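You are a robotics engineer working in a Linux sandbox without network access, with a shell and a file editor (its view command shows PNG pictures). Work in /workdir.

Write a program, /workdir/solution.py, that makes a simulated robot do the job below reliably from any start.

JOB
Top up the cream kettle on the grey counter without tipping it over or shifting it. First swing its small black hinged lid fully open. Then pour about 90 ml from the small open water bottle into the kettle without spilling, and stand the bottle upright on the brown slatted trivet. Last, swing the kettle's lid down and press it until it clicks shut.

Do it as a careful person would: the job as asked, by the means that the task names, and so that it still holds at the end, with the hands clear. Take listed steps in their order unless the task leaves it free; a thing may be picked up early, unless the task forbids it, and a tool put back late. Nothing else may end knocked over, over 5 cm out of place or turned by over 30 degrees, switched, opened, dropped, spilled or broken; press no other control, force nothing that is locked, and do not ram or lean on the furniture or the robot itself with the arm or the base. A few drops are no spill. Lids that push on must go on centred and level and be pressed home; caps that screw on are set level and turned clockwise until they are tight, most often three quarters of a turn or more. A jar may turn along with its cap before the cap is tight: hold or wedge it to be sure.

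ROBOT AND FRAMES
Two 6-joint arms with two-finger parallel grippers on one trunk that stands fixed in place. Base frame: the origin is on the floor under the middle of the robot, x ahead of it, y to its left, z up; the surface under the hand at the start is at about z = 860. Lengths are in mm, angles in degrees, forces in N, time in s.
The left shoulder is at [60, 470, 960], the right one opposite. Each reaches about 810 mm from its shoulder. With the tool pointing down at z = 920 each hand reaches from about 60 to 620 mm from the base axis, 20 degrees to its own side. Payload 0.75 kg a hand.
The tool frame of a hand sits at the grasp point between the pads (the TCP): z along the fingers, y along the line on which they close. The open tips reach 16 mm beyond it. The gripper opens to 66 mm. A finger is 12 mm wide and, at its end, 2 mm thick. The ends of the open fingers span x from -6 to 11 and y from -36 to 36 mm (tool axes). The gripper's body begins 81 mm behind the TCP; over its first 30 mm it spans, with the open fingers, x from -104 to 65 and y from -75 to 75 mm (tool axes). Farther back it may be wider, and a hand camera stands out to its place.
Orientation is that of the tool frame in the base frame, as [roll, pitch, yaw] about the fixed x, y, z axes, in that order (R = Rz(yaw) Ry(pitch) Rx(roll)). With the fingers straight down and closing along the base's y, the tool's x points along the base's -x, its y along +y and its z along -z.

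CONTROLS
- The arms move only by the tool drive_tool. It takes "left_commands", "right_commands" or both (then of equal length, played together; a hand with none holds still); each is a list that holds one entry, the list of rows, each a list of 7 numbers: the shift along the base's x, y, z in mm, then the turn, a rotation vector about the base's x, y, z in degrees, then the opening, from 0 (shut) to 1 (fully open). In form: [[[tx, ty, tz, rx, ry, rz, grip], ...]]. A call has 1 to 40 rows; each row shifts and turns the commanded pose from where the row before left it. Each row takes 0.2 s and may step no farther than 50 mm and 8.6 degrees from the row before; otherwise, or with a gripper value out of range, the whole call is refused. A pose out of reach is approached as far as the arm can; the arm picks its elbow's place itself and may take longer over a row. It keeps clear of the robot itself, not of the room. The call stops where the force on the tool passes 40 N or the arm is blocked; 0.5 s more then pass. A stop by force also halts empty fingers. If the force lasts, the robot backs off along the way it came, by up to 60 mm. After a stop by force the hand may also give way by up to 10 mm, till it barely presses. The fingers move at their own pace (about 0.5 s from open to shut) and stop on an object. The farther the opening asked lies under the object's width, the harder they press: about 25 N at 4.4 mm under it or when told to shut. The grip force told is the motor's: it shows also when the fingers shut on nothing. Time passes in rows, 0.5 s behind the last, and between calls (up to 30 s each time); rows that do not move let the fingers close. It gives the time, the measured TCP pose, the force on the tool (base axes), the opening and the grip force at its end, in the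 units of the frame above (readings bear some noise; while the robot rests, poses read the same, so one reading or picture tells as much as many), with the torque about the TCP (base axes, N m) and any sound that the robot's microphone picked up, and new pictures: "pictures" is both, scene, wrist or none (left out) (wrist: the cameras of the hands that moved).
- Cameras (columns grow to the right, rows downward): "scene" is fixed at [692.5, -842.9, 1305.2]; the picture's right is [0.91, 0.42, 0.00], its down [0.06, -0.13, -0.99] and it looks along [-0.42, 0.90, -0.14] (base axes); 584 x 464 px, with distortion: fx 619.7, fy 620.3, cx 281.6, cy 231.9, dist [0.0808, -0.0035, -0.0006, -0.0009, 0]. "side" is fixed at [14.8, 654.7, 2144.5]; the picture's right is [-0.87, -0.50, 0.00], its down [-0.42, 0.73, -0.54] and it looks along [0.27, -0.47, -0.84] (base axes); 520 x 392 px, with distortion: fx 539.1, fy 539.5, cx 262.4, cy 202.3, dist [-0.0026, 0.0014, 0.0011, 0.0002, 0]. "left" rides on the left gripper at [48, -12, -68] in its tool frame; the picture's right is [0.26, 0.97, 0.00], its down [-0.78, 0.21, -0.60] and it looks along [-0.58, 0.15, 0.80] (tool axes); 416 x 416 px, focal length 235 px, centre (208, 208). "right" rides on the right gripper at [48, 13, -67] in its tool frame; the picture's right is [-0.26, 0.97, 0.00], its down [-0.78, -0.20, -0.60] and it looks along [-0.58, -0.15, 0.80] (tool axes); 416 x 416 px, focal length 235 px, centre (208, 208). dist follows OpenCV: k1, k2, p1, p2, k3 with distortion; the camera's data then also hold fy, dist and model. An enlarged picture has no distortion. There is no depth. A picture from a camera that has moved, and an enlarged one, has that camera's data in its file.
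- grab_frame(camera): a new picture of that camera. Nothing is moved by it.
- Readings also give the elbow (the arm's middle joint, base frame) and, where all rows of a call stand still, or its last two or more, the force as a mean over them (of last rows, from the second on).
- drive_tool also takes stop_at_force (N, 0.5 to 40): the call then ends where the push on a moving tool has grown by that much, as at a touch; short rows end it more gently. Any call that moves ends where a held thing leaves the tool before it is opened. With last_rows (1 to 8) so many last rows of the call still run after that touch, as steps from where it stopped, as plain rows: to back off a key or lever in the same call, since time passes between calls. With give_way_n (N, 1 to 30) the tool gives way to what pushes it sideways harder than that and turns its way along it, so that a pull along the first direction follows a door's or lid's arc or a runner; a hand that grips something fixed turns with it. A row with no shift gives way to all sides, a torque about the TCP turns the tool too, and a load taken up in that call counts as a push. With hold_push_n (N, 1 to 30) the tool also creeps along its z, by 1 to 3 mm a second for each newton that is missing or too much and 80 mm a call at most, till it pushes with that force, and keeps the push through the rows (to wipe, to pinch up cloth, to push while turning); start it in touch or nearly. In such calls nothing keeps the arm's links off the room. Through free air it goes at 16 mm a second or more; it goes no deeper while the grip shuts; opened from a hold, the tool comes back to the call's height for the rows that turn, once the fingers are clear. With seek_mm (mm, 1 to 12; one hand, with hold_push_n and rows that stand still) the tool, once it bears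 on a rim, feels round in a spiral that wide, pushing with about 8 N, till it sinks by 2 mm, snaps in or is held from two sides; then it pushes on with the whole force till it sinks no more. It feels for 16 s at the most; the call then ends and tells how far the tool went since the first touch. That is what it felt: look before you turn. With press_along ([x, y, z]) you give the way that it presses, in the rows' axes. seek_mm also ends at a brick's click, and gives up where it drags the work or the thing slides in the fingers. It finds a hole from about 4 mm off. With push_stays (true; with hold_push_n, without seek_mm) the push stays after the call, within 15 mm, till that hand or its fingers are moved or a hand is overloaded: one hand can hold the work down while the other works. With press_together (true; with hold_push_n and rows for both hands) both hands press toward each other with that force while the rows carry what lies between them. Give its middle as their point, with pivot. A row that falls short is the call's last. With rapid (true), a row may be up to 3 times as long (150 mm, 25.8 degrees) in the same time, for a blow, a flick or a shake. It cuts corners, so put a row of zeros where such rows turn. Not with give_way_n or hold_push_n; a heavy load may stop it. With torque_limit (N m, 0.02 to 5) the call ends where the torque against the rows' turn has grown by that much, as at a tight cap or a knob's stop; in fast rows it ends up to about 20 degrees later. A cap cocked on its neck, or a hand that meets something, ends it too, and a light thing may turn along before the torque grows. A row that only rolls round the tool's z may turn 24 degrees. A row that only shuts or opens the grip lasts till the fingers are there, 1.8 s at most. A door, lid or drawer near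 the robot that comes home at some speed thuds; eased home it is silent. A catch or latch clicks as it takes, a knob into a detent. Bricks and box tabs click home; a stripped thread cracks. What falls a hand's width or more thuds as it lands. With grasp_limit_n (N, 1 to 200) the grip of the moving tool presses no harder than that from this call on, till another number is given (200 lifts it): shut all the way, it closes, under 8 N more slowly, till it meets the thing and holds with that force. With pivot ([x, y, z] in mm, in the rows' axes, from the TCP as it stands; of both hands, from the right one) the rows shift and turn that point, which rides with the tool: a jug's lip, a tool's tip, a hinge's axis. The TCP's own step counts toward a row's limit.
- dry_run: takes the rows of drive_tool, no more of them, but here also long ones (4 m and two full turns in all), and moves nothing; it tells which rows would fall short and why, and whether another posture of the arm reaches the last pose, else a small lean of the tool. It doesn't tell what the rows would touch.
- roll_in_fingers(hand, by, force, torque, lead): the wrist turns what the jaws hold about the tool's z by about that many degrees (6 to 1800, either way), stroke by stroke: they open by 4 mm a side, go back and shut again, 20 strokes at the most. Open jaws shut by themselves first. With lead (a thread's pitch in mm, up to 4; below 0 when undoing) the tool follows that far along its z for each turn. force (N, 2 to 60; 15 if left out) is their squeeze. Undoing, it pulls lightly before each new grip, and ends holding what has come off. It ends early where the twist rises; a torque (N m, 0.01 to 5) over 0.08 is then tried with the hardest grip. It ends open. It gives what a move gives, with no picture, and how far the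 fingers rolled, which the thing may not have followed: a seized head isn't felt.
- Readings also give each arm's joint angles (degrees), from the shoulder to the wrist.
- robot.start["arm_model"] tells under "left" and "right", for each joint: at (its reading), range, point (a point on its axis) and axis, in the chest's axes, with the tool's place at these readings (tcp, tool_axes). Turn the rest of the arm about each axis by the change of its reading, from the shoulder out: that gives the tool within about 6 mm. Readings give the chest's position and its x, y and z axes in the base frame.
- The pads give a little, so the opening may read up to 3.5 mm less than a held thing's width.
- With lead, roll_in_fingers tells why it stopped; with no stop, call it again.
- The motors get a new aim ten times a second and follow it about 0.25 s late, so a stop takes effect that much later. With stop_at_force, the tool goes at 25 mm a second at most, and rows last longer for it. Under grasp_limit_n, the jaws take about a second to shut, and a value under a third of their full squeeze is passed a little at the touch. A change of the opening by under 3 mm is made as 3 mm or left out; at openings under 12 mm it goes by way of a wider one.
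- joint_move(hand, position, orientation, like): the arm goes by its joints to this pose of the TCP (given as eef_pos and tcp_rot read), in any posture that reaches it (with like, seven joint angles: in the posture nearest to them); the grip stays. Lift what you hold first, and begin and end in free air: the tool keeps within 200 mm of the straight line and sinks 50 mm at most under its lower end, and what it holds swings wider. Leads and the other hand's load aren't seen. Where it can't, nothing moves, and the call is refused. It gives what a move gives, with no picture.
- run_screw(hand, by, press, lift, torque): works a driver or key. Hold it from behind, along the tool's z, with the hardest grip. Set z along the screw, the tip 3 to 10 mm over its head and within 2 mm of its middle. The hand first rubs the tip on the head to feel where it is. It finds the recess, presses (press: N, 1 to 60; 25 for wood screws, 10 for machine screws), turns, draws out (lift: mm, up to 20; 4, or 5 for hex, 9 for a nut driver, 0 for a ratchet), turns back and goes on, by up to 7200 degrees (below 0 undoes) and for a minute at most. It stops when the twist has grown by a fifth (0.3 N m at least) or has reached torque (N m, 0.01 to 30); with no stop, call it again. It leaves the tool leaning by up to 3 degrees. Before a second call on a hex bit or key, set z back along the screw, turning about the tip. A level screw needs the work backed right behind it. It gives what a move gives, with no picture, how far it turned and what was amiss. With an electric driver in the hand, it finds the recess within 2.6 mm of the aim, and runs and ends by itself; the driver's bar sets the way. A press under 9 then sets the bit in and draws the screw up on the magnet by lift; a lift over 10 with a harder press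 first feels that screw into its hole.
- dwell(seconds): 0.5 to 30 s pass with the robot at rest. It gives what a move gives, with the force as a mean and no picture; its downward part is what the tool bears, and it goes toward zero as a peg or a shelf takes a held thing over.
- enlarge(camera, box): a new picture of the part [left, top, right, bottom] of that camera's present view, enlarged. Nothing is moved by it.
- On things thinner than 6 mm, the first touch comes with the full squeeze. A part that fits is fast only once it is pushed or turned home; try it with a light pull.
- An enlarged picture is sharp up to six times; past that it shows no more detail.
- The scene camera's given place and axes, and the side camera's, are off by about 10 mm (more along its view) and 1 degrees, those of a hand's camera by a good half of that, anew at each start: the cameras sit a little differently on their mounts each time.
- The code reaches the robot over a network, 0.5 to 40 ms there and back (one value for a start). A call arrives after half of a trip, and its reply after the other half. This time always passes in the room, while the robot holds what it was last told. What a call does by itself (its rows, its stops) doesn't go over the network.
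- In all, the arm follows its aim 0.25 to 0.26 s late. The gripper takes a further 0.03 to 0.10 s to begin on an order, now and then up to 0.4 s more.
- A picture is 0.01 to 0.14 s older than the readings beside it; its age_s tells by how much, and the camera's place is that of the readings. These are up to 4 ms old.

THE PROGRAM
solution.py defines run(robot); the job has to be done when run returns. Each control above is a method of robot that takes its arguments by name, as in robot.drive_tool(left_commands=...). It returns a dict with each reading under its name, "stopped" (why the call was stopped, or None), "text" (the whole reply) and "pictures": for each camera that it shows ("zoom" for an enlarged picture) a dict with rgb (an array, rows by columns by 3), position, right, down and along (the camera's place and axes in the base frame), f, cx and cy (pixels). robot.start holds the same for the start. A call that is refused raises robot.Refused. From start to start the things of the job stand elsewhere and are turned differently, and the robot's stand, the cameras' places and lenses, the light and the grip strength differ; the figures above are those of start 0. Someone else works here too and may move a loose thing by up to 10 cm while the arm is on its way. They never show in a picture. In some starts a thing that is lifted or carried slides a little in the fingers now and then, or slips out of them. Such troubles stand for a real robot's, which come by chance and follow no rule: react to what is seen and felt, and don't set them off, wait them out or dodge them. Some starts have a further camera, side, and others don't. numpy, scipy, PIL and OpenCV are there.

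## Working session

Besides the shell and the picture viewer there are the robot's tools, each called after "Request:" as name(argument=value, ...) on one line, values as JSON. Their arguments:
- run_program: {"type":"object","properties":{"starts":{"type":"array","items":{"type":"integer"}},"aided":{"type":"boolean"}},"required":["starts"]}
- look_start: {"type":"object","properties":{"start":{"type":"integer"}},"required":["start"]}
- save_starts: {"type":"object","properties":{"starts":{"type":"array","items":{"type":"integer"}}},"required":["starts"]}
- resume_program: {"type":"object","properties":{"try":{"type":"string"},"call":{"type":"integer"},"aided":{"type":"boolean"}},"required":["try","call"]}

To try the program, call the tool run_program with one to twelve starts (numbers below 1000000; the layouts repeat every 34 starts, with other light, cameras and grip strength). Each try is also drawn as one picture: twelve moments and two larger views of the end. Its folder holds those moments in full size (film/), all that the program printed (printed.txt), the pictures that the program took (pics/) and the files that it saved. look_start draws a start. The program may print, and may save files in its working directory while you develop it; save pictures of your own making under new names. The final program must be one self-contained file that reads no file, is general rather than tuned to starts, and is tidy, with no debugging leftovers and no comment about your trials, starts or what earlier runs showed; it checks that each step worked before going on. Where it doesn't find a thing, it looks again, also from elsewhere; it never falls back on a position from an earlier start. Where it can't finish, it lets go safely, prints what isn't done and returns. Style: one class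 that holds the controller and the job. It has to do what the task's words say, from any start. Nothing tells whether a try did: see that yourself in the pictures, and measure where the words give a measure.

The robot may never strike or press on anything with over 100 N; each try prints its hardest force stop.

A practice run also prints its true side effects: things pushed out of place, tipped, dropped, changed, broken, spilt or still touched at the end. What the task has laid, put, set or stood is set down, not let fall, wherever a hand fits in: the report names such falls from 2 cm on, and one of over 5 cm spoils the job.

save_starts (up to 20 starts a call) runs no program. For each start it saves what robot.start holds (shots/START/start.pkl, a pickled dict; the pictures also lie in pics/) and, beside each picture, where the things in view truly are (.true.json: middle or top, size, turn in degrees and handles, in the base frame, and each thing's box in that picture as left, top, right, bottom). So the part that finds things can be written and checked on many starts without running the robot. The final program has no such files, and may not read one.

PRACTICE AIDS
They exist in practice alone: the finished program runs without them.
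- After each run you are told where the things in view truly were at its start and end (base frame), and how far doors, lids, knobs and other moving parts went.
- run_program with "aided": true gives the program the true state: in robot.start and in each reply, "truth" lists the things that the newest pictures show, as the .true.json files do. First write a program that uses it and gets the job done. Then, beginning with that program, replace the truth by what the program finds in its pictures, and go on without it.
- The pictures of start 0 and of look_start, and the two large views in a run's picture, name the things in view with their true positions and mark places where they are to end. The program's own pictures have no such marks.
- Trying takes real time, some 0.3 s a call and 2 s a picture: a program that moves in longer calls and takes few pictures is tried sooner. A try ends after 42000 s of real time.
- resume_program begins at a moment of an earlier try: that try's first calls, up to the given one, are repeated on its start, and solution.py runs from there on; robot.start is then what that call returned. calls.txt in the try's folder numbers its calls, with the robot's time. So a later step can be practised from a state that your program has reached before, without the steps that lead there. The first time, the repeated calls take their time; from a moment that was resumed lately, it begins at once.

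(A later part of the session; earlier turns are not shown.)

```bash
cd /workdir; ls; wc -l src/* dev/*; cat src/10_head.py
```

```text
dev
pics
runs
shots
solution.py
src
start0
  221 src/10_head.py
  230 src/20_shapes.py
  261 src/30_ctl.py
  148 src/40_see.py
    3 dev/build.sh
   52 dev/dbg.py
   19 dev/e1.py
   22 dev/e2.py
   13 dev/e3.py
   17 dev/e4.py
   18 dev/f1.py
   45 dev/f2.py
   25 dev/f3.py
   42 dev/f4.py
  113 dev/kin.py
   15 dev/mont.py
   21 dev/rect.py
  136 dev/trk.py
   28 dev/x1.py
 1429 total
"""Tops up a kettle: opens its lid, pours 90 ml from a bottle, puts the bottle on a trivet, shuts the lid.

All sensing is done with the two hand cameras. Outline models of the fingers, the kettle and the
bottle are fitted to their pictures; the fits place the things and also calibrate the arms.
Lengths are in mm and angles in degrees.
"""
import math
import warnings
from functools import partial

import cv2
import numpy as np
from scipy.spatial.transform import Rotation

POUR_ML = 90.0
COUNTER_Z = 860.0
UP = np.array([0.0, 0.0, 1.0])

HANDS = ("left", "right")
OTHER = {"left": "right", "right": "left"}
JOINT_SIGN = {"left": np.array([-1, 1, 1, -1, 1, -1.0]), "right": np.ones(6)}
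JOINT_LOW = np.array([-170, -100, 20, -168, -100, -168.0])
JOINT_HIGH = np.array([170, 65, 165, 168, 120, 168.0])
UPPER_ARM = np.array([60.0, 0.0, 300.0])
FOREARM = 300.0
HAND_LENGTH = 199.7
FULL_OPENING = 66.0
PAD_X = 2.6                                      # the pads' middle in the tool frame

# Kettle frame: origin under the body's axis, x toward the handle.
HINGE = np.array([58.0, 0.0, 199.0])
KNOB = np.array([-16.0, 0.0, 222.4])
RIM_Z = 196.0
LID_OPEN = 82.0

# Bottle frame: origin under its axis. Outer radius by height.
BOTTLE_Z = np.array([0.0, 5.0, 127.0, 138.0, 145.0, 160.0, 190.0, 208.0])
BOTTLE_R = np.array([28.0, 31.0, 31.0, 30.2, 28.6, 23.2, 13.5, 13.5])
TRIVET_TOP = 8.0

LIGHT, DARK, ORANGE, LINE = range(4)             # what lies on the inner side of an outline


# ---------------------------------------------------------------- geometry

def vec(*values):
    return np.array(values, float)


def unit(v):
    v = np.asarray(v, float)
    return v / np.maximum(np.linalg.norm(v, axis=-1, keepdims=True), 1e-9)


def dot(a, b):
    return np.sum(np.asarray(a) * b, axis=-1)


def turn(axis, angle):
    """Rotation matrices about a coordinate axis (0, 1 or 2), for one angle or an array of them."""
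    angle = np.radians(angle)
    i, j = (axis + 1) % 3, (axis + 2) % 3
    R = np.zeros(np.shape(angle) + (3, 3))
    R[..., axis, axis] = 1
    R[..., i, i] = R[..., j, j] = np.cos(angle)
    R[..., j, i] = np.sin(angle)
    R[..., i, j] = -np.sin(angle)
    return R


def from_rotvec(v):
    return Rotation.from_rotvec(v, degrees=True).as_matrix()


def to_rotvec(R):
    return Rotation.from_matrix(R).as_rotvec(degrees=True)


def apply(R, v):
    return np.einsum("...ij,...j->...i", R, v)


def transpose(R):
    return np.swapaxes(R, -1, -2)


def swing(a, b):
    """The shortest rotation that takes direction a to direction b."""
    axis = np.cross(unit(a), unit(b))
    return from_rotvec(unit(axis) * math.degrees(math.atan2(np.linalg.norm(axis), unit(a) @ unit(b))))


def heading(v):
    return np.degrees(np.arctan2(v[..., 1], v[..., 0]))


def direction(azimuth, elevation=0.0):
    a, e = np.broadcast_arrays(np.radians(azimuth), np.radians(elevation))
    return np.stack([np.cos(a) * np.cos(e), np.sin(a) * np.cos(e), np.sin(e)], -1)


def wrap(angle):
    return (angle + 180.0) % 360.0 - 180.0


def grid(*axes):
    """All combinations of the given values, one flat array for each axis."""
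    return [a.ravel().astype(float) for a in np.meshgrid(*axes, indexing="ij")]


def lid_pose(angle):
    """Rotation and shift that take points of the shut lid to the lid at this angle (kettle frame)."""
    R = turn(1, angle)
    return R, HINGE - apply(R, HINGE)


# ---------------------------------------------------------------- arm model

def forward(shoulder, q):
    """Tool position and rotation, elbow and wrist for joint angles q (..., 6)."""
    q = np.asarray(q, float)
    base = turn(2, q[..., 0])
    elbow = shoulder + apply(base @ turn(1, q[..., 1]), UPPER_ARM)
    fore = base @ turn(1, q[..., 1] + q[..., 2])
    wrist = elbow + FOREARM * fore[..., 2]
    R = fore @ turn(2, q[..., 3]) @ turn(1, q[..., 4]) @ turn(2, q[..., 5])
    return wrist + HAND_LENGTH * R[..., 2], R, elbow, wrist


def inverse(shoulder, p, R, branch):
    """Joint angles for tool poses; branch is the sign of the wrist's bend. NaN where out of reach."""
    w = p - HAND_LENGTH * R[..., 2] - shoulder
    d, upper = np.linalg.norm(w, axis=-1), np.linalg.norm(UPPER_ARM)
    crank = math.degrees(math.atan2(UPPER_ARM[0], UPPER_ARM[2]))
    with np.errstate(invalid="ignore"):
        lift = np.degrees(np.arccos((upper ** 2 + d ** 2 - FOREARM ** 2) / (2 * upper * d)))
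        bend = np.degrees(np.arccos((d ** 2 - upper ** 2 - FOREARM ** 2) / (2 * upper * FOREARM)))
    q1 = heading(w)
    q2 = np.degrees(np.arctan2(np.hypot(w[..., 0], w[..., 1]), w[..., 2])) - lift - crank
    q3 = bend + crank
    M = transpose(turn(2, q1) @ turn(1, q2 + q3)) @ R
    q4 = np.degrees(np.arctan2(branch * M[..., 1, 2], branch * M[..., 0, 2]))
    q5 = branch * np.degrees(np.arccos(np.clip(M[..., 2, 2], -1, 1)))
    q6 = np.degrees(np.arctan2(branch * M[..., 2, 1], -branch * M[..., 2, 0]))
    return np.stack([q1, q2, q3, q4, q5, q6], -1)


def joint_room(q):
    """How far the joints are from their nearest limit; negative where beyond it or out of reach."""
    return np.nan_to_num(np.minimum(q - JOINT_LOW, JOINT_HIGH - q).min(-1), nan=-99.0)


def gravity_load(q, payload=0.0):
    """Torque of gravity on each joint, in N m."""
    p, R, elbow, wrist = forward(np.zeros(3), q)
    base = turn(2, q[0])
    fore = base @ turn(1, q[1] + q[2])
    axes = np.array([UP, base[:, 1], base[:, 1], fore[:, 2], (fore @ turn(2, q[3]))[:, 1], R[:, 2]])
    pivots = np.array([0 * UP, 0 * UP, elbow, wrist, wrist, wrist])
    masses = ((0.8, 0.68 * elbow, 1), (0.73, elbow + 0.57 * (wrist - elbow), 2),
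              (0.72, wrist + R @ vec(-10, 0, 91), 5), (payload, p, 5))
    return sum(dot(np.cross(centre - pivots, -9.81e-3 * mass * UP), axes) * (np.arange(6) <= last)
               for mass, centre, last in masses)


def hand_spheres(opening):
    """Spheres (x, y, z, radius) in the tool frame that cover the fingers, then the rest of the hand."""
    fingers = []
    for side in (1, -1):
        for back in (1, 12, 24, 38, 52, 66, 80):
            k, y = min(back, 66), opening / 2
            fingers += [(-1 - 0.34 * k, side * (y + 2 + 0.09 * k), 16 - back, 2),
                        (6.5 + 0.24 * k, side * (y + 2 + 0.09 * k), 16 - back, 2),
                        (PAD_X, side * (y + 1 + 0.38 * k), 16 - back, 2)]
    body = [(x, y, -97, 19) for x in (-13, 13) for y in (-60, -30, 0, 30, 60)]
    body += [(52, -10, -78, 15), (52, 10, -78, 15), (-85, 0, -122, 40), (-42, 0, -130, 26),
             (0, 0, -130, 38), (0, 0, -165, 33), (0, 0, -200, 38)]
    return np.array(fingers, float), np.array(body, float)


def solid_distance(radial, axial):
    """Distance from a cylinder-like solid, given the distances from its wall and from its ends."""
    return np.hypot(np.maximum(radial, 0), np.maximum(axial, 0)) + np.minimum(np.maximum(radial, axial), 0)


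def kettle_distance(P):
    """Distance of points in the kettle frame from its body, spout, handle, hinge and switch."""
    x, y, z = np.moveaxis(P, -1, 0)
    parts = [solid_distance(np.hypot(x, y) - (81 - 0.105 * np.clip(z, 0, RIM_Z)), z - RIM_Z - 2),
             solid_distance(np.abs(y) - 11, np.maximum(np.abs(x - 100) - 40, np.abs(z - 114) - 79))]
    for centre, radius in (((-68, 0, 186), 14), ((62, 0, 202), 11), ((50, -85, 20), 28)):
        parts.append(np.linalg.norm(P - centre, axis=-1) - radius)
    return np.minimum.reduce(parts)


def lid_distance(P, angle, knob=True):
    """Distance of points in the kettle frame from the lid at this angle."""
    R, t = lid_pose(angle)
    P = apply(transpose(R), P - t)
    radius = np.hypot(P[..., 0], P[..., 1])
    top = 209 - 8 * np.minimum(radius / 58, 1) ** 2
    d = solid_distance(np.maximum(radius - 59, -44 - P[..., 0]), np.maximum(P[..., 2] - top, 193 - P[..., 2]))
    return np.minimum(d, np.linalg.norm(P - KNOB + 3 * UP, axis=-1) - 12) if knob else d


def bottle_distance(P):
    """Distance of points in the bottle frame from the bottle."""
    radius = np.maximum(np.interp(P[..., 2], BOTTLE_Z, BOTTLE_R), 17)
    return solid_distance(np.hypot(P[..., 0], P[..., 1]) - radius, np.abs(P[..., 2] - 104) - 104)


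def room_distance(P):
    """Distance from the counter and from the zones along the walls and beside the work area."""
    x, y, z = np.moveaxis(P, -1, 0)
    return np.minimum.reduce([
        z - COUNTER_Z - TRIVET_TOP - 4, 735 - x,
        solid_distance(520 - x, 1440 - z),
        solid_distance(np.maximum(440 - x, 520 - y), z - 1200),
        solid_distance(np.maximum(300 - x, 560 - y), z - 940),
        solid_distance(np.maximum(440 - x, y + 380), z - 985),
        solid_distance(np.hypot(x + 60, y) - 110, z - 2000)])
```

```bash
cd /workdir; cat src/20_shapes.py
```

```text
# ---------------------------------------------------------------- outline models
# Each model takes the camera's place in the thing's frame and returns outline points, their
# outward normals, the kind of each edge and whether it can be seen from there.

def ring(radius, z, angle):
    return np.stack(np.broadcast_arrays(radius * np.cos(angle), radius * np.sin(angle), z), -1)


def crease(P, tangent, outward, eye, kind, seen=True):
    N = unit(np.cross(tangent, P - eye))
    return P, N * np.where(dot(N, outward) < 0, -1, 1)[:, None], np.full(len(P), kind), np.ones(len(P), bool) & seen


def hoop(radius, z, slope, eye, kind, upward, angles, facing=0.1):
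    """The near side of a level circle on a turned surface whose radius grows by slope with height."""
    P = ring(radius, z, angles)
    seen = dot(unit(ring(1, -slope, angles)), unit(eye - P)) > facing
    return crease(P, ring(1, 0, angles + np.pi / 2), upward * ring(slope, 1, angles), eye, kind, seen)


def flanks(radius, z, slope, eye, kind):
    """Both side contours of a turned surface."""
    cosine = (radius + slope * (eye[2] - z)) / max(math.hypot(eye[0], eye[1]), 1e-6)
    half = np.arccos(np.clip(cosine, -1, 1))
    angles = math.atan2(eye[1], eye[0]) + np.r_[half, -half]
    radius, z, slope, cosine = (np.tile(a, 2) for a in np.broadcast_arrays(radius, z, slope, cosine))
    return ring(radius, z, angles), unit(ring(1, -slope, angles)), np.full(len(z), kind), np.abs(cosine) < 0.95


def around(count):
    return np.arange(count) * 2 * np.pi / count


def joined(parts):
    return [np.concatenate(column) for column in zip(*parts)]


def finger_outline(eye, opening=FULL_OPENING):
    parts, y = [], opening / 2
    for side in (1, -1):
        k, m, n = np.linspace(2, 45, 18), np.linspace(2, 36, 18), np.linspace(-1, 6.3, 8)
        lines = ((np.c_[-2.27 - 0.339 * k, side * (y + 0.088 * k), 16.66 - k], vec(-1, 0, 0)),
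                 (np.c_[7.56 + 0.211 * m, side * (y + 2.12 + 0.407 * m), 16.66 - m], vec(1, side, 0)),
                 (np.c_[n, side * y + 0 * n, 16.66 + 0 * n], UP))
        parts += [crease(P, np.gradient(P, axis=0), outward, eye, DARK) for P, outward in lines]
    return joined(parts)


def kettle_radius(z):
    s = (z - 14.6) / 179.7
    return 79.0 - 19.2 * s + 4.0 * s * (1 - s)


def handle_curve():
    def corner(a, b, c, count):
        s = np.linspace(0, 1, count, endpoint=False)[:, None]
        return (1 - s) ** 2 * a + 2 * s * (1 - s) * b + s ** 2 * c
    a, b, c, d = vec(66, 0, 175.8), vec(121.6, 0, 180.9), vec(129.2, 0, 47.9), vec(82, 0, 47.3)
    b0, b1, c0, c1 = b - 35.7 * unit(b - a), b + 35.7 * unit(c - b), c - 28.6 * unit(c - b), c + 28.6 * unit(d - c)
    return np.vstack([np.linspace(a, b0, 4, endpoint=False), corner(b0, b, b1, 9),
                      np.linspace(b1, c0, 9, endpoint=False), corner(c0, c, c1, 8), np.linspace(c1, d, 3)])


def knob_outline(eye):
    across = unit(np.cross(eye - KNOB, UP + vec(1e-6, 0, 0)))
    angles = around(16)[:, None]
    N = np.cos(angles) * across + np.sin(angles) * np.cross(across, unit(eye - KNOB))
    size = vec(11.7, 11.7, 4.0)
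    P = KNOB + size * unit(size * N)
    behind = P + (P - eye) * ((P[:, 2] - 201) / np.maximum(eye[2] - P[:, 2], 1))[:, None]
    return P, N, np.full(16, DARK), (np.hypot(behind[:, 0], behind[:, 1]) > 64) & (N[:, 2] > -0.6)


def lid_outline(eye, angle):
    """The lid's edge and its knob, at this angle (kettle frame)."""
    R, t = lid_pose(angle)
    eye = R.T @ (eye - t)
    angles = np.radians(np.linspace(-135, 135, 46))
    P, outward = ring(58.5, 199.3, angles), ring(1, 0, angles)
    view = unit(eye - P)
    seen = (np.abs(view[:, 2]) > 0.3) & ((dot(view, outward) < 0) | ((angle > 20) & (P[:, 0] < 35)))
    parts = [crease(P, ring(1, 0, angles + np.pi / 2), outward, eye, DARK, seen)]
    P, N, kind, seen = joined(parts + [knob_outline(eye)] * bool(unit(eye - KNOB)[2] > -0.2))
    return P @ R.T + t, N @ R.T, kind, seen


def kettle_outline(eye, lid=0.0):
    """lid is the lid's angle, or None to leave the lid out."""
    z = np.linspace(24, 164, 24)
    parts = [flanks(kettle_radius(z), z, kettle_radius(z + 0.5) - kettle_radius(z - 0.5), eye, LIGHT),
             hoop(79.0, 14.6, -0.08, eye, LIGHT, -1, around(60), 0.05),
             hoop(78.3, 0.6, 0.0, eye, DARK, -1, around(60), 0.05),
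             hoop(59.8, 194.3, -0.1, eye, LIGHT, 1, np.radians(np.linspace(-125, 125, 44)), 0.05)]
    C = handle_curve()
    across = np.cross(unit(np.gradient(C, axis=0)), unit(C - eye))
    for N in (unit(across), -unit(across)):
        parts.append((C + 11.1 * N, N, np.full(len(C), DARK), np.linalg.norm(across, axis=1) > 0.5))
    z, gauge = np.linspace(28, 136, 12), math.radians(-101.7)
    for side, end in ((1, 142.2), (-1, 21.6)):
        angles = gauge + side * 12.4 / kettle_radius(z)
        P = ring(kettle_radius(z), z, angles)
        parts.append(crease(P, np.gradient(P, axis=0), side * ring(1, 0, angles + np.pi / 2), eye, DARK,
                            dot(unit(ring(1, 0.1, angles)), unit(eye - P)) > 0.3))
        parts.append(hoop(kettle_radius(end), end, -0.1, eye, DARK, side,
                          gauge + vec(-8, 0, 8) / kettle_radius(end), 0.3))
    if lid is not None:
        parts.append(lid_outline(eye, lid))
    P, N, kind, seen = joined(parts)
    sight = P[:, None] + unit(eye - P)[:, None] * np.linspace(8, 260, 22)[:, None]
    inside = (np.abs(sight[..., 2] - 100) < 100) & (np.hypot(sight[..., 0], sight[..., 1]) < 76.5 - 0.1 * sight[..., 2])
    return P, N, kind, seen & ~inside.any(1)


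def bottle_outline(eye):
    z = np.linspace(130, 154, 8)
    radius = partial(np.interp, xp=BOTTLE_Z, fp=BOTTLE_R)
    parts = [hoop(31.4, 116.8, 0, eye, ORANGE, -1, around(48)), hoop(31.0, 126.9, 0, eye, ORANGE, 1, around(48)),
             hoop(24.9, 155.4, -0.4, eye, ORANGE, -1, around(36)), hoop(23.2, 159.4, -0.4, eye, ORANGE, 1, around(36)),
             flanks(31.4, np.linspace(118, 125.5, 6), 0.0, eye, ORANGE),
             flanks(radius(z), z, (radius(z + 2) - radius(z - 2)) / 4, eye, DARK),
             hoop(29.0, -0.3, 0, eye, LINE, -1, around(36), 0.25)]
    angles = around(24)
    C = ring(15.4, 191.9, angles)
    across = np.cross(ring(1, 0, angles + np.pi / 2), unit(C - eye))
    N = unit(across) * np.where(dot(across, ring(1, 0, angles)) < 0, -1, 1)[:, None]
    parts.append((C + 1.3 * N, N, np.full(24, ORANGE), np.linalg.norm(across, axis=1) > 0.2))
    return joined(parts)


# ---------------------------------------------------------------- pictures
# A view is a dict: a picture with its lens data, feature images, the camera's pose and a mask of the fingers.

def feature_images(rgb):
    smooth = cv2.GaussianBlur(np.asarray(rgb, np.float32), (0, 0), 0.7)
    grey = smooth.mean(2)
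    return [grey, -grey, 1.3 * (smooth[..., 0] - smooth[..., 2]), 2.5 * (cv2.GaussianBlur(grey, (0, 0), 2.0) - grey)]


def sample(image, uv):
    flat = (np.reshape(uv, (-1, 2)) - 0.5).astype(np.float32)
    padded = np.pad(flat, ((0, -len(flat) % 1024), (0, 0))).reshape(-1, 1024, 2)
    values = cv2.remap(image, padded, None, cv2.INTER_LINEAR, borderMode=cv2.BORDER_REPLICATE)
    return values.reshape((-1,) + image.shape[2:])[:len(flat)].reshape(np.shape(uv)[:-1] + image.shape[2:])


def pixels(view, X):
    """Pixel positions of points given in the camera's frame."""
    return X[..., :2] / np.maximum(X[..., 2:], 1.0) * view["f"] + view["centre"]


def to_camera(view, P):
    return (P - view["eye"]) @ view["axes"]


def in_picture(view, uv):
    """Whether these pixels lie in the picture and are not covered by the fingers."""
    height, width = view["free"].shape
    return ((uv > 3) & (uv < (width - 3, height - 3))).all(-1) & (sample(view["free"], uv) > 0.5)


def outline_in_view(view, model, R, t):
    """The visible outline of a model at pose R, t in the camera's frame: points, pixels, normals, kinds."""
    P, N, kind, seen = model(-R.T @ t)
    X = P @ R.T + t
    uv = pixels(view, X)
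    seen = seen & (X[:, 2] > 15) & in_picture(view, uv)
    return X[seen], uv[seen], unit((N @ R.T)[seen, :2]), kind[seen]


def edge_strength(images, uv, normal, kind, width):
    """Contrast across edges at uv (points by trials by 2), positive where it is of the expected kind."""
    strength = np.zeros(uv.shape[:2], np.float32)
    for k in np.unique(kind):
        at, step = uv[kind == k], width * normal[kind == k, None]
        strength[kind == k] = (sample(images[k], at) if k == LINE else
                               sample(images[k], at - step) - sample(images[k], at + step))
    return strength


def slide_outline(view, model, R, t, reach):
    """Slides an outline over the picture by up to reach pixels; returns its best score and that pose."""
    X, uv, normal, kind = outline_in_view(view, model, R, t)
    if len(X) < 20:
        return 0.0, R, t
    steps = np.linspace(-reach, reach, 2 * int(min(reach / 2, 16)) + 1)
    shifts, width = np.stack(grid(steps, steps), -1), max(steps[1] - steps[0], 2.0)
    images = [cv2.GaussianBlur(image, (0, 0), 0.6 * width) for image in view["images"]]
    score = np.tanh(edge_strength(images, uv[:, None] + shifts, normal, kind, width) / 25).mean(0)
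    middle = (uv.mean(0) - view["centre"]) / view["f"]
    Q = swing(np.r_[middle, 1], np.r_[middle + shifts[score.argmax()] / view["f"], 1])
    return score.max(), Q @ R, Q @ t


def fit_outline(view, model, R, t, reaches, middle, slack=(4.0, 30.0)):
    """Fits a model's pose in the camera's frame to the edges within each of the reaches (pixels) in turn.

    slack is how far the first pose may be off (degrees, mm). The result holds the pose, its
    information matrix (turn about middle in radians, then shift) and the share of edges that match.
    """
    first_R, first_middle = R, R @ middle + t
    prior = np.diag(np.repeat([math.radians(slack[0]), slack[1]], 3) ** -2.0)
    for reach in reaches:
        X, uv, normal, kind = outline_in_view(view, model, R, t)
        if len(X) < 20:
            return None
        offsets = np.arange(-reach - 0.5, reach + 0.6, 0.5)
        strength = edge_strength(view["images"], uv[:, None] + offsets[:, None] * normal[:, None], normal, kind, 1.0)
        inner = strength[:, 1:-1]
        peaks = (inner >= strength[:, :-2]) & (inner > strength[:, 2:]) & (inner > 3)
        merit = peaks * np.sqrt(np.abs(inner)) * np.exp(-0.5 * (offsets[1:-1] / reach) ** 2)
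        best, rows = merit.argmax(1) + 1, np.arange(len(X))
        before, peak, after = (strength[rows, best + k] for k in (-1, 0, 1))
        trust = peaks.any(1) * np.clip(peak / 15, 0, 1)
        gap = offsets[best] + np.clip(0.25 * (before - after) / np.minimum(before - 2 * peak + after, -1e-6), -1, 1)
        centre = R @ middle + t
        pull = view["f"] / X[:, 2:] * np.c_[normal, -dot(normal, X[:, :2] / X[:, 2:])]
        J = np.c_[np.cross(X - centre, pull), pull]
        drift = np.r_[np.radians(to_rotvec(R @ first_R.T)), centre - first_middle]
        step, scale = np.zeros(6), max(0.5, reach / 4)
        for _ in range(5):
            weight = trust / (1 + ((gap - J @ step) / scale) ** 2) ** 2 / (2 * scale) ** 2
            information = J.T @ (J * weight[:, None])
            step = np.linalg.solve(information + prior, J.T @ (weight * gap) - prior @ drift)
        R = from_rotvec(np.degrees(step[:3])) @ R
        t = centre + step[3:] - R @ middle
    matched = trust * (np.abs(gap - J @ step) < 2.2 * scale)
    return {"R": R, "t": t, "middle": middle, "information": information,
            "quality": float(matched.mean()), "support": float(matched.sum())}
```

```bash
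cd /workdir; cat src/30_ctl.py
```

```text
class KettleJob:
    """The controller for both arms, and the job."""

    def __init__(self, robot):
        self.robot = robot
        self.reading = dict(robot.start)
        self.random = np.random.default_rng(0)
        self.shoulder, self.command, self.mount = {}, {}, {}
        for hand in HANDS:
            self.shoulder[hand] = np.add(robot.start["chest position"], robot.start["arm_model"][hand]["point"][1])
            self.command[hand] = self.motor_angles(hand)
            p, R = self.read_pose(hand)
            picture = robot.start["pictures"][hand]
            axes = Rotation.from_matrix(np.c_[picture["right"], picture["down"], picture["along"]]).as_matrix()
            self.mount[hand] = (R.T @ axes, R.T @ (picture["position"] - p))
        self.home = dict(self.command)
        self.opening = {hand: FULL_OPENING for hand in HANDS}
        self.lag_trim = {hand: np.zeros((2, 6)) for hand in HANDS}
        self.calibration = {hand: np.zeros(14) for hand in HANDS}
        self.sightings, self.places = [], []
        self.kettle = self.bottle = self.trivet = None      # x, y and yaw on the counter
        self.lid = 0.0
        self.held = None                                    # hand, and the bottle's pose in its tool frame
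        self.sounds = ""

    # ------------------------------------------------------------ readings

    def call(self, name, **arguments):
        reply = getattr(self.robot, name)(**arguments)
        self.reading.update(reply)
        self.sounds += "".join(line for line in reply["text"].lower().splitlines() if "sound" in line)
        return reply

    def read_pose(self, hand):
        R = Rotation.from_euler("xyz", self.reading[hand + "_tcp_rot"], degrees=True).as_matrix()
        return np.array(self.reading[hand + "_eef_pos"], float), R

    def motor_angles(self, hand):
        """The joint readings, refined by the more finely read tool pose."""
        q = np.delete(self.reading[hand + "_joint angles"], 2) * JOINT_SIGN[hand]
        p, R = self.read_pose(hand)
        trial_p, trial_R = forward(self.shoulder[hand], q + np.vstack([np.zeros(6), 0.1 * np.eye(6)]))[:2]
        error = np.c_[(p - trial_p) / 0.3, to_rotvec(R @ transpose(trial_R)) / 0.1]
        J = (error[0] - error[1:]).T / 0.1
        return q + np.linalg.solve(J.T @ J + np.eye(6) / 0.1 ** 2, J.T @ error[0])

    def payload(self, hand):
        return 0.17 if self.held and self.held[0] == hand else 0.0

    def joint_error(self, hand, q):
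        """True joint angles less the motors' readings: fixed offsets, and yield under load."""
        values = self.calibration[hand]
        return values[:6] + np.r_[0, values[6:11]] * gravity_load(q, self.payload(hand))

    def angles(self, hand):
        q = self.motor_angles(hand)
        return q + self.joint_error(hand, q)

    def pose(self, hand):
        return forward(self.shoulder[hand], self.angles(hand))[:2]

    def solve(self, hand, p, R, branch=None):
        return inverse(self.shoulder[hand], p, R, np.sign(self.angles(hand)[4]) if branch is None else branch)

    @staticmethod
    def standing(place, height=0.0):
        return turn(2, place[2]), vec(place[0], place[1], COUNTER_Z + height)

    # ------------------------------------------------------------ moving

    def lag_band(self, hand, q):
        """By how much soft joints with friction rest beyond their command: after a rise, after a fall."""
        load = gravity_load(q, self.payload(hand))
        sag = vec(0, 0.215, 0.11, 0.6, 0.4, 1.2) * load
        friction = vec(0.12, 0.55, 0.28, 0.15, 0.28, 0.12) + vec(0, 0.115, 0, 0, 0, 0) * np.abs(load)
        return np.array([sag - friction, sag + friction]) + self.lag_trim[hand]

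    def send(self, hand, commands, speed, spin, rest=0, **options):
        """Drives the commanded joint angles through commands; speed and spin are per row."""
        points = [self.command[hand]]
        for q in commands:
            p, R = forward(self.shoulder[hand], np.array([points[-1], q]))[:2]
            count = max(np.linalg.norm(p[1] - p[0]) / speed, np.linalg.norm(to_rotvec(R[1] @ R[0].T)) / spin,
                        np.abs(q - points[-1]).max() / 10, 1)
            points += list(np.linspace(points[-1], q, int(count + 0.8) + 1)[1:])
        points += [points[-1]] * rest
        p, R = forward(self.shoulder[hand], np.array(points))[:2]
        rows = np.c_[np.diff(p, axis=0), to_rotvec(R[1:] @ transpose(R[:-1])),
                     np.full(len(p) - 1, self.opening[hand] / FULL_OPENING)]
        for first in range(0, len(rows), 40):
            stopped = self.call("drive_tool", **{hand + "_commands": [rows[first:first + 40].tolist()]}, **options)["stopped"]
            if stopped:
                q = self.motor_angles(hand)
                self.command[hand] = q - self.lag_band(hand, q).mean(0)
                return stopped
        self.command[hand] = points[-1]
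        return None

    def follow(self, hand, path, speed=20.0, spin=5.0, rest=0, learn=True, **options):
        """Takes the true joint angles through path, leading each joint by the lag that it will have."""
        start = here = self.motor_angles(hand)
        lag, commands, run = here - self.command[hand], [], np.zeros(6)
        for q in np.atleast_2d(path):
            q = q - self.joint_error(hand, q)
            band, step = self.lag_band(hand, q), q - here
            wanted = np.where(step > 0, band[0], band[1])
            lag = lag + np.clip(wanted - lag, -8 * np.abs(step), 8 * np.abs(step))
            run = np.where(step * run < 0, step, run + step)
            if not commands:
                commands.append(here - lag)
            commands.append(q - lag)
            here = q
        stopped = self.send(hand, commands, speed, spin, rest, **options)
        if learn and not stopped:
            now = self.motor_angles(hand)
            for j in np.flatnonzero((np.abs(run) > 0.5) & (np.abs(now - start) > 0.3)):
                side = int(run[j] < 0)
                miss = now[j] - self.command[hand][j] - band[side, j]
                self.lag_trim[hand][side, j] = np.clip(self.lag_trim[hand][side, j] + 0.5 * miss, -1, 1)
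        return stopped

    def settle(self, hand, q, within=1.0, tries=6):
        """Corrects the arm till the tool is within so many mm of its pose at q; returns what is left."""
        p, R = forward(self.shoulder[hand], q)[:2]
        for attempt in range(tries + 1):
            now_p, now_R = self.pose(hand)
            left = max(np.linalg.norm(p - now_p), 3 * np.linalg.norm(to_rotvec(R @ now_R.T)))
            if left < within or attempt == tries:
                return left
            now = self.motor_angles(hand)
            error, lag = q - self.angles(hand), now - self.command[hand]
            band = self.lag_band(hand, now)
            slack = np.where(error > 0, np.maximum(lag - band[0], 0), np.minimum(lag - band[1], 0))
            step = (error + np.clip(0.85 * slack, -10 * np.abs(error), 10 * np.abs(error))) * (np.abs(error) > 0.04)
            if self.send(hand, [self.command[hand] + step], 20, 5):
                return left

    def line(self, hand, p, R=None, step=10.0):
        """Joint angles along the straight way from the present pose to p, R."""
        p0, R0 = self.pose(hand)
        twist = to_rotvec((R0 if R is None else R) @ R0.T)
        s = np.linspace(0, 1, int(max(np.linalg.norm(p - p0) / step, np.linalg.norm(twist) / 3)) + 2)[1:, None]
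        path = self.solve(hand, p0 + s * (p - p0), from_rotvec(s * twist) @ R0)
        if joint_room(path).min() < -4.5 or np.abs(np.diff(np.vstack([self.angles(hand), path]), axis=0)).max() > 40:
            raise RuntimeError(f"the {hand} arm can't make a straight move that it needs")
        return path

    def set_opening(self, hand, opening, **options):
        self.opening[hand] = opening
        self.send(hand, [self.command[hand]], 20, 5, rest=2, **options)
        return self.reading[hand + "_opening"]

    def jump(self, hand, q):
        """A move by the joints, in pieces so that it keeps to the straight way between the joint angles."""
        start = self.motor_angles(hand)
        goal = q - self.joint_error(hand, q)
        band = self.lag_band(hand, goal)
        goal = goal - np.where(goal > start, band[0], band[1])
        for target in np.linspace(start, goal, int(np.abs(goal - start).max() / 70) + 2)[1:]:
            p, R = forward(self.shoulder[hand], target)[:2]
            with warnings.catch_warnings():
                warnings.simplefilter("ignore")
                orientation = Rotation.from_matrix(R).as_euler("xyz", degrees=True)
            try:
                stopped = self.call("joint_move", hand=hand, position=p.tolist(), orientation=orientation.tolist(),
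                                    like=np.insert(target * JOINT_SIGN[hand], 2, 0).tolist())["stopped"]
            except self.robot.Refused:
                return False
            if stopped:
                self.command[hand] = self.motor_angles(hand)
                return False
            self.command[hand] = target
        return np.abs(self.motor_angles(hand) - goal).max() < 8

    def route(self, start, goal, fits, sample_via):
        """Waypoints to goal, straight or by one or two vias, such that fits(a, b) holds for each leg."""
        if fits(start, goal):
            return [goal]
        firsts, lasts = [], []
        for attempt in range(300):
            via = sample_via(start + self.random.uniform(0, 1) * (goal - start), 0.3 + attempt / 120)
            reached, leads = fits(start, via), fits(via, goal)
            if reached and leads:
                return [via, goal]
            for before, after in [(via, b) for b in lasts[:4] if reached] + [(a, via) for a in firsts[:4] if leads]:
                if attempt > 60 and fits(before, after):
                    return [before, after, goal]
            firsts += [via] * bool(reached)
            lasts += [via] * bool(leads)
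        return None

    def travel(self, hand, goal, margin=28.0):
        """Takes an empty hand to the joint angles goal, round what is in the way."""
        def fits(a, b):
            path = np.linspace(a, b, int(np.abs(b - a).max() / 3) + 3)
            need = np.minimum.reduce([np.full(len(path), margin)] + [
                room - 1 + 0.5 * np.abs(path - end).max(1) for end, room in zip(ends, rooms)])
            return joint_room(b) >= -4 and (self.clearance(hand, path) > need).all()

        def sample_via(q, spread):
            return q + spread * self.random.normal(size=6) * vec(25, 20, 25, 40, 30, 40) - vec(0, 10, 0, 0, 0, 0)

        for _ in range(3):
            ends = np.array([self.angles(hand), goal])
            rooms = self.clearance(hand, ends)
            waypoints = self.route(*ends, fits, sample_via)
            if waypoints and all(self.jump(hand, q) for q in waypoints):
                return True
        return False

    # ------------------------------------------------------------ collision model

    def spheres(self, hand, q, opening=None, held=None):
        """Centres (..., n, 3) and radii of spheres round fingers, held bottle, hand and arm; and the
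        index at which the hand's own begin."""
        p, R, elbow, wrist = forward(self.shoulder[hand], q)
        fingers, body = hand_spheres(self.opening[hand] if opening is None else opening)
        if held is not None:
            z = vec(22, 45, 70, 95, 120, 138, 155, 172, 186, 198)
            load = np.c_[held[1] + z[:, None] * held[0][:, 2], np.maximum(np.interp(z, BOTTLE_Z, BOTTLE_R) + 1, 17)]
            fingers = np.vstack([fingers, load])
        local = np.vstack([fingers, body])
        s = np.linspace(0, 0.85, 7)[:, None]
        centres = [p[..., None, :] + local[:, :3] @ transpose(R),
                   elbow[..., None, :] + s * (wrist - elbow)[..., None, :],
                   elbow[..., None, :] + s[1:5] * (self.shoulder[hand] - elbow)[..., None, :]]
        return np.concatenate(centres, -2), np.r_[local[:, 3], np.full(11, 34.0)], len(fingers)

    def obstacle_distance(self, P, skip=(), lid=None, bottle=None):
        distance = np.full(P.shape[:-1], 999.0) if "room" in skip else room_distance(P)
        if self.kettle is not None and "kettle" not in skip:
            R, t = self.standing(self.kettle)
            local = (P - t) @ R
            distance = np.minimum(distance, kettle_distance(local))
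            if "lid" not in skip:
                distance = np.minimum(distance, lid_distance(local, self.lid if lid is None else lid, "knob" not in skip))
        bottle = self.bottle if bottle is None else bottle
        if bottle is not None and "bottle" not in skip:
            distance = np.minimum(distance, bottle_distance(P - self.standing(bottle)[1]))
        return distance

    def clearance(self, hand, q, opening=None, held=None, skip=(), lid=None, bottle=None):
        """The least gap between an arm at joint angles q (..., 6) and everything else."""
        if held is None and self.held and self.held[0] == hand:
            held = self.held[1:]
        centres, radii, body = self.spheres(hand, np.nan_to_num(q), opening, held)
        gaps = self.obstacle_distance(centres, skip, lid, bottle) - radii
        own = centres[..., :-11, :] - self.shoulder[hand]
        base = solid_distance(np.hypot(own[..., 0], own[..., 1]) - 75, own[..., 2] - 60) - radii[:-11]
        links = np.linalg.norm(centres[..., body:-1 - 11, None, :] - centres[..., None, -11:-6, :], axis=-1)
        gap = np.minimum.reduce([gaps.min(-1), base.min(-1), (links - radii[body:-12, None]).min((-1, -2)) - 10])
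        if "arm" not in skip:
            other = OTHER[hand]
            theirs, their_radii, _ = self.spheres(other, self.angles(other), None,
                                                  self.held[1:] if self.held and self.held[0] == other else None)
            theirs, their_radii = theirs[::2], their_radii[::2]
            apart = np.linalg.norm(centres[..., ::2, None, :] - theirs, axis=-1) - radii[::2, None] - their_radii
            gap = np.minimum(gap, apart.min((-1, -2)) - 30)
        return np.where(np.isfinite(q).all(-1), gap, -99.0)
```

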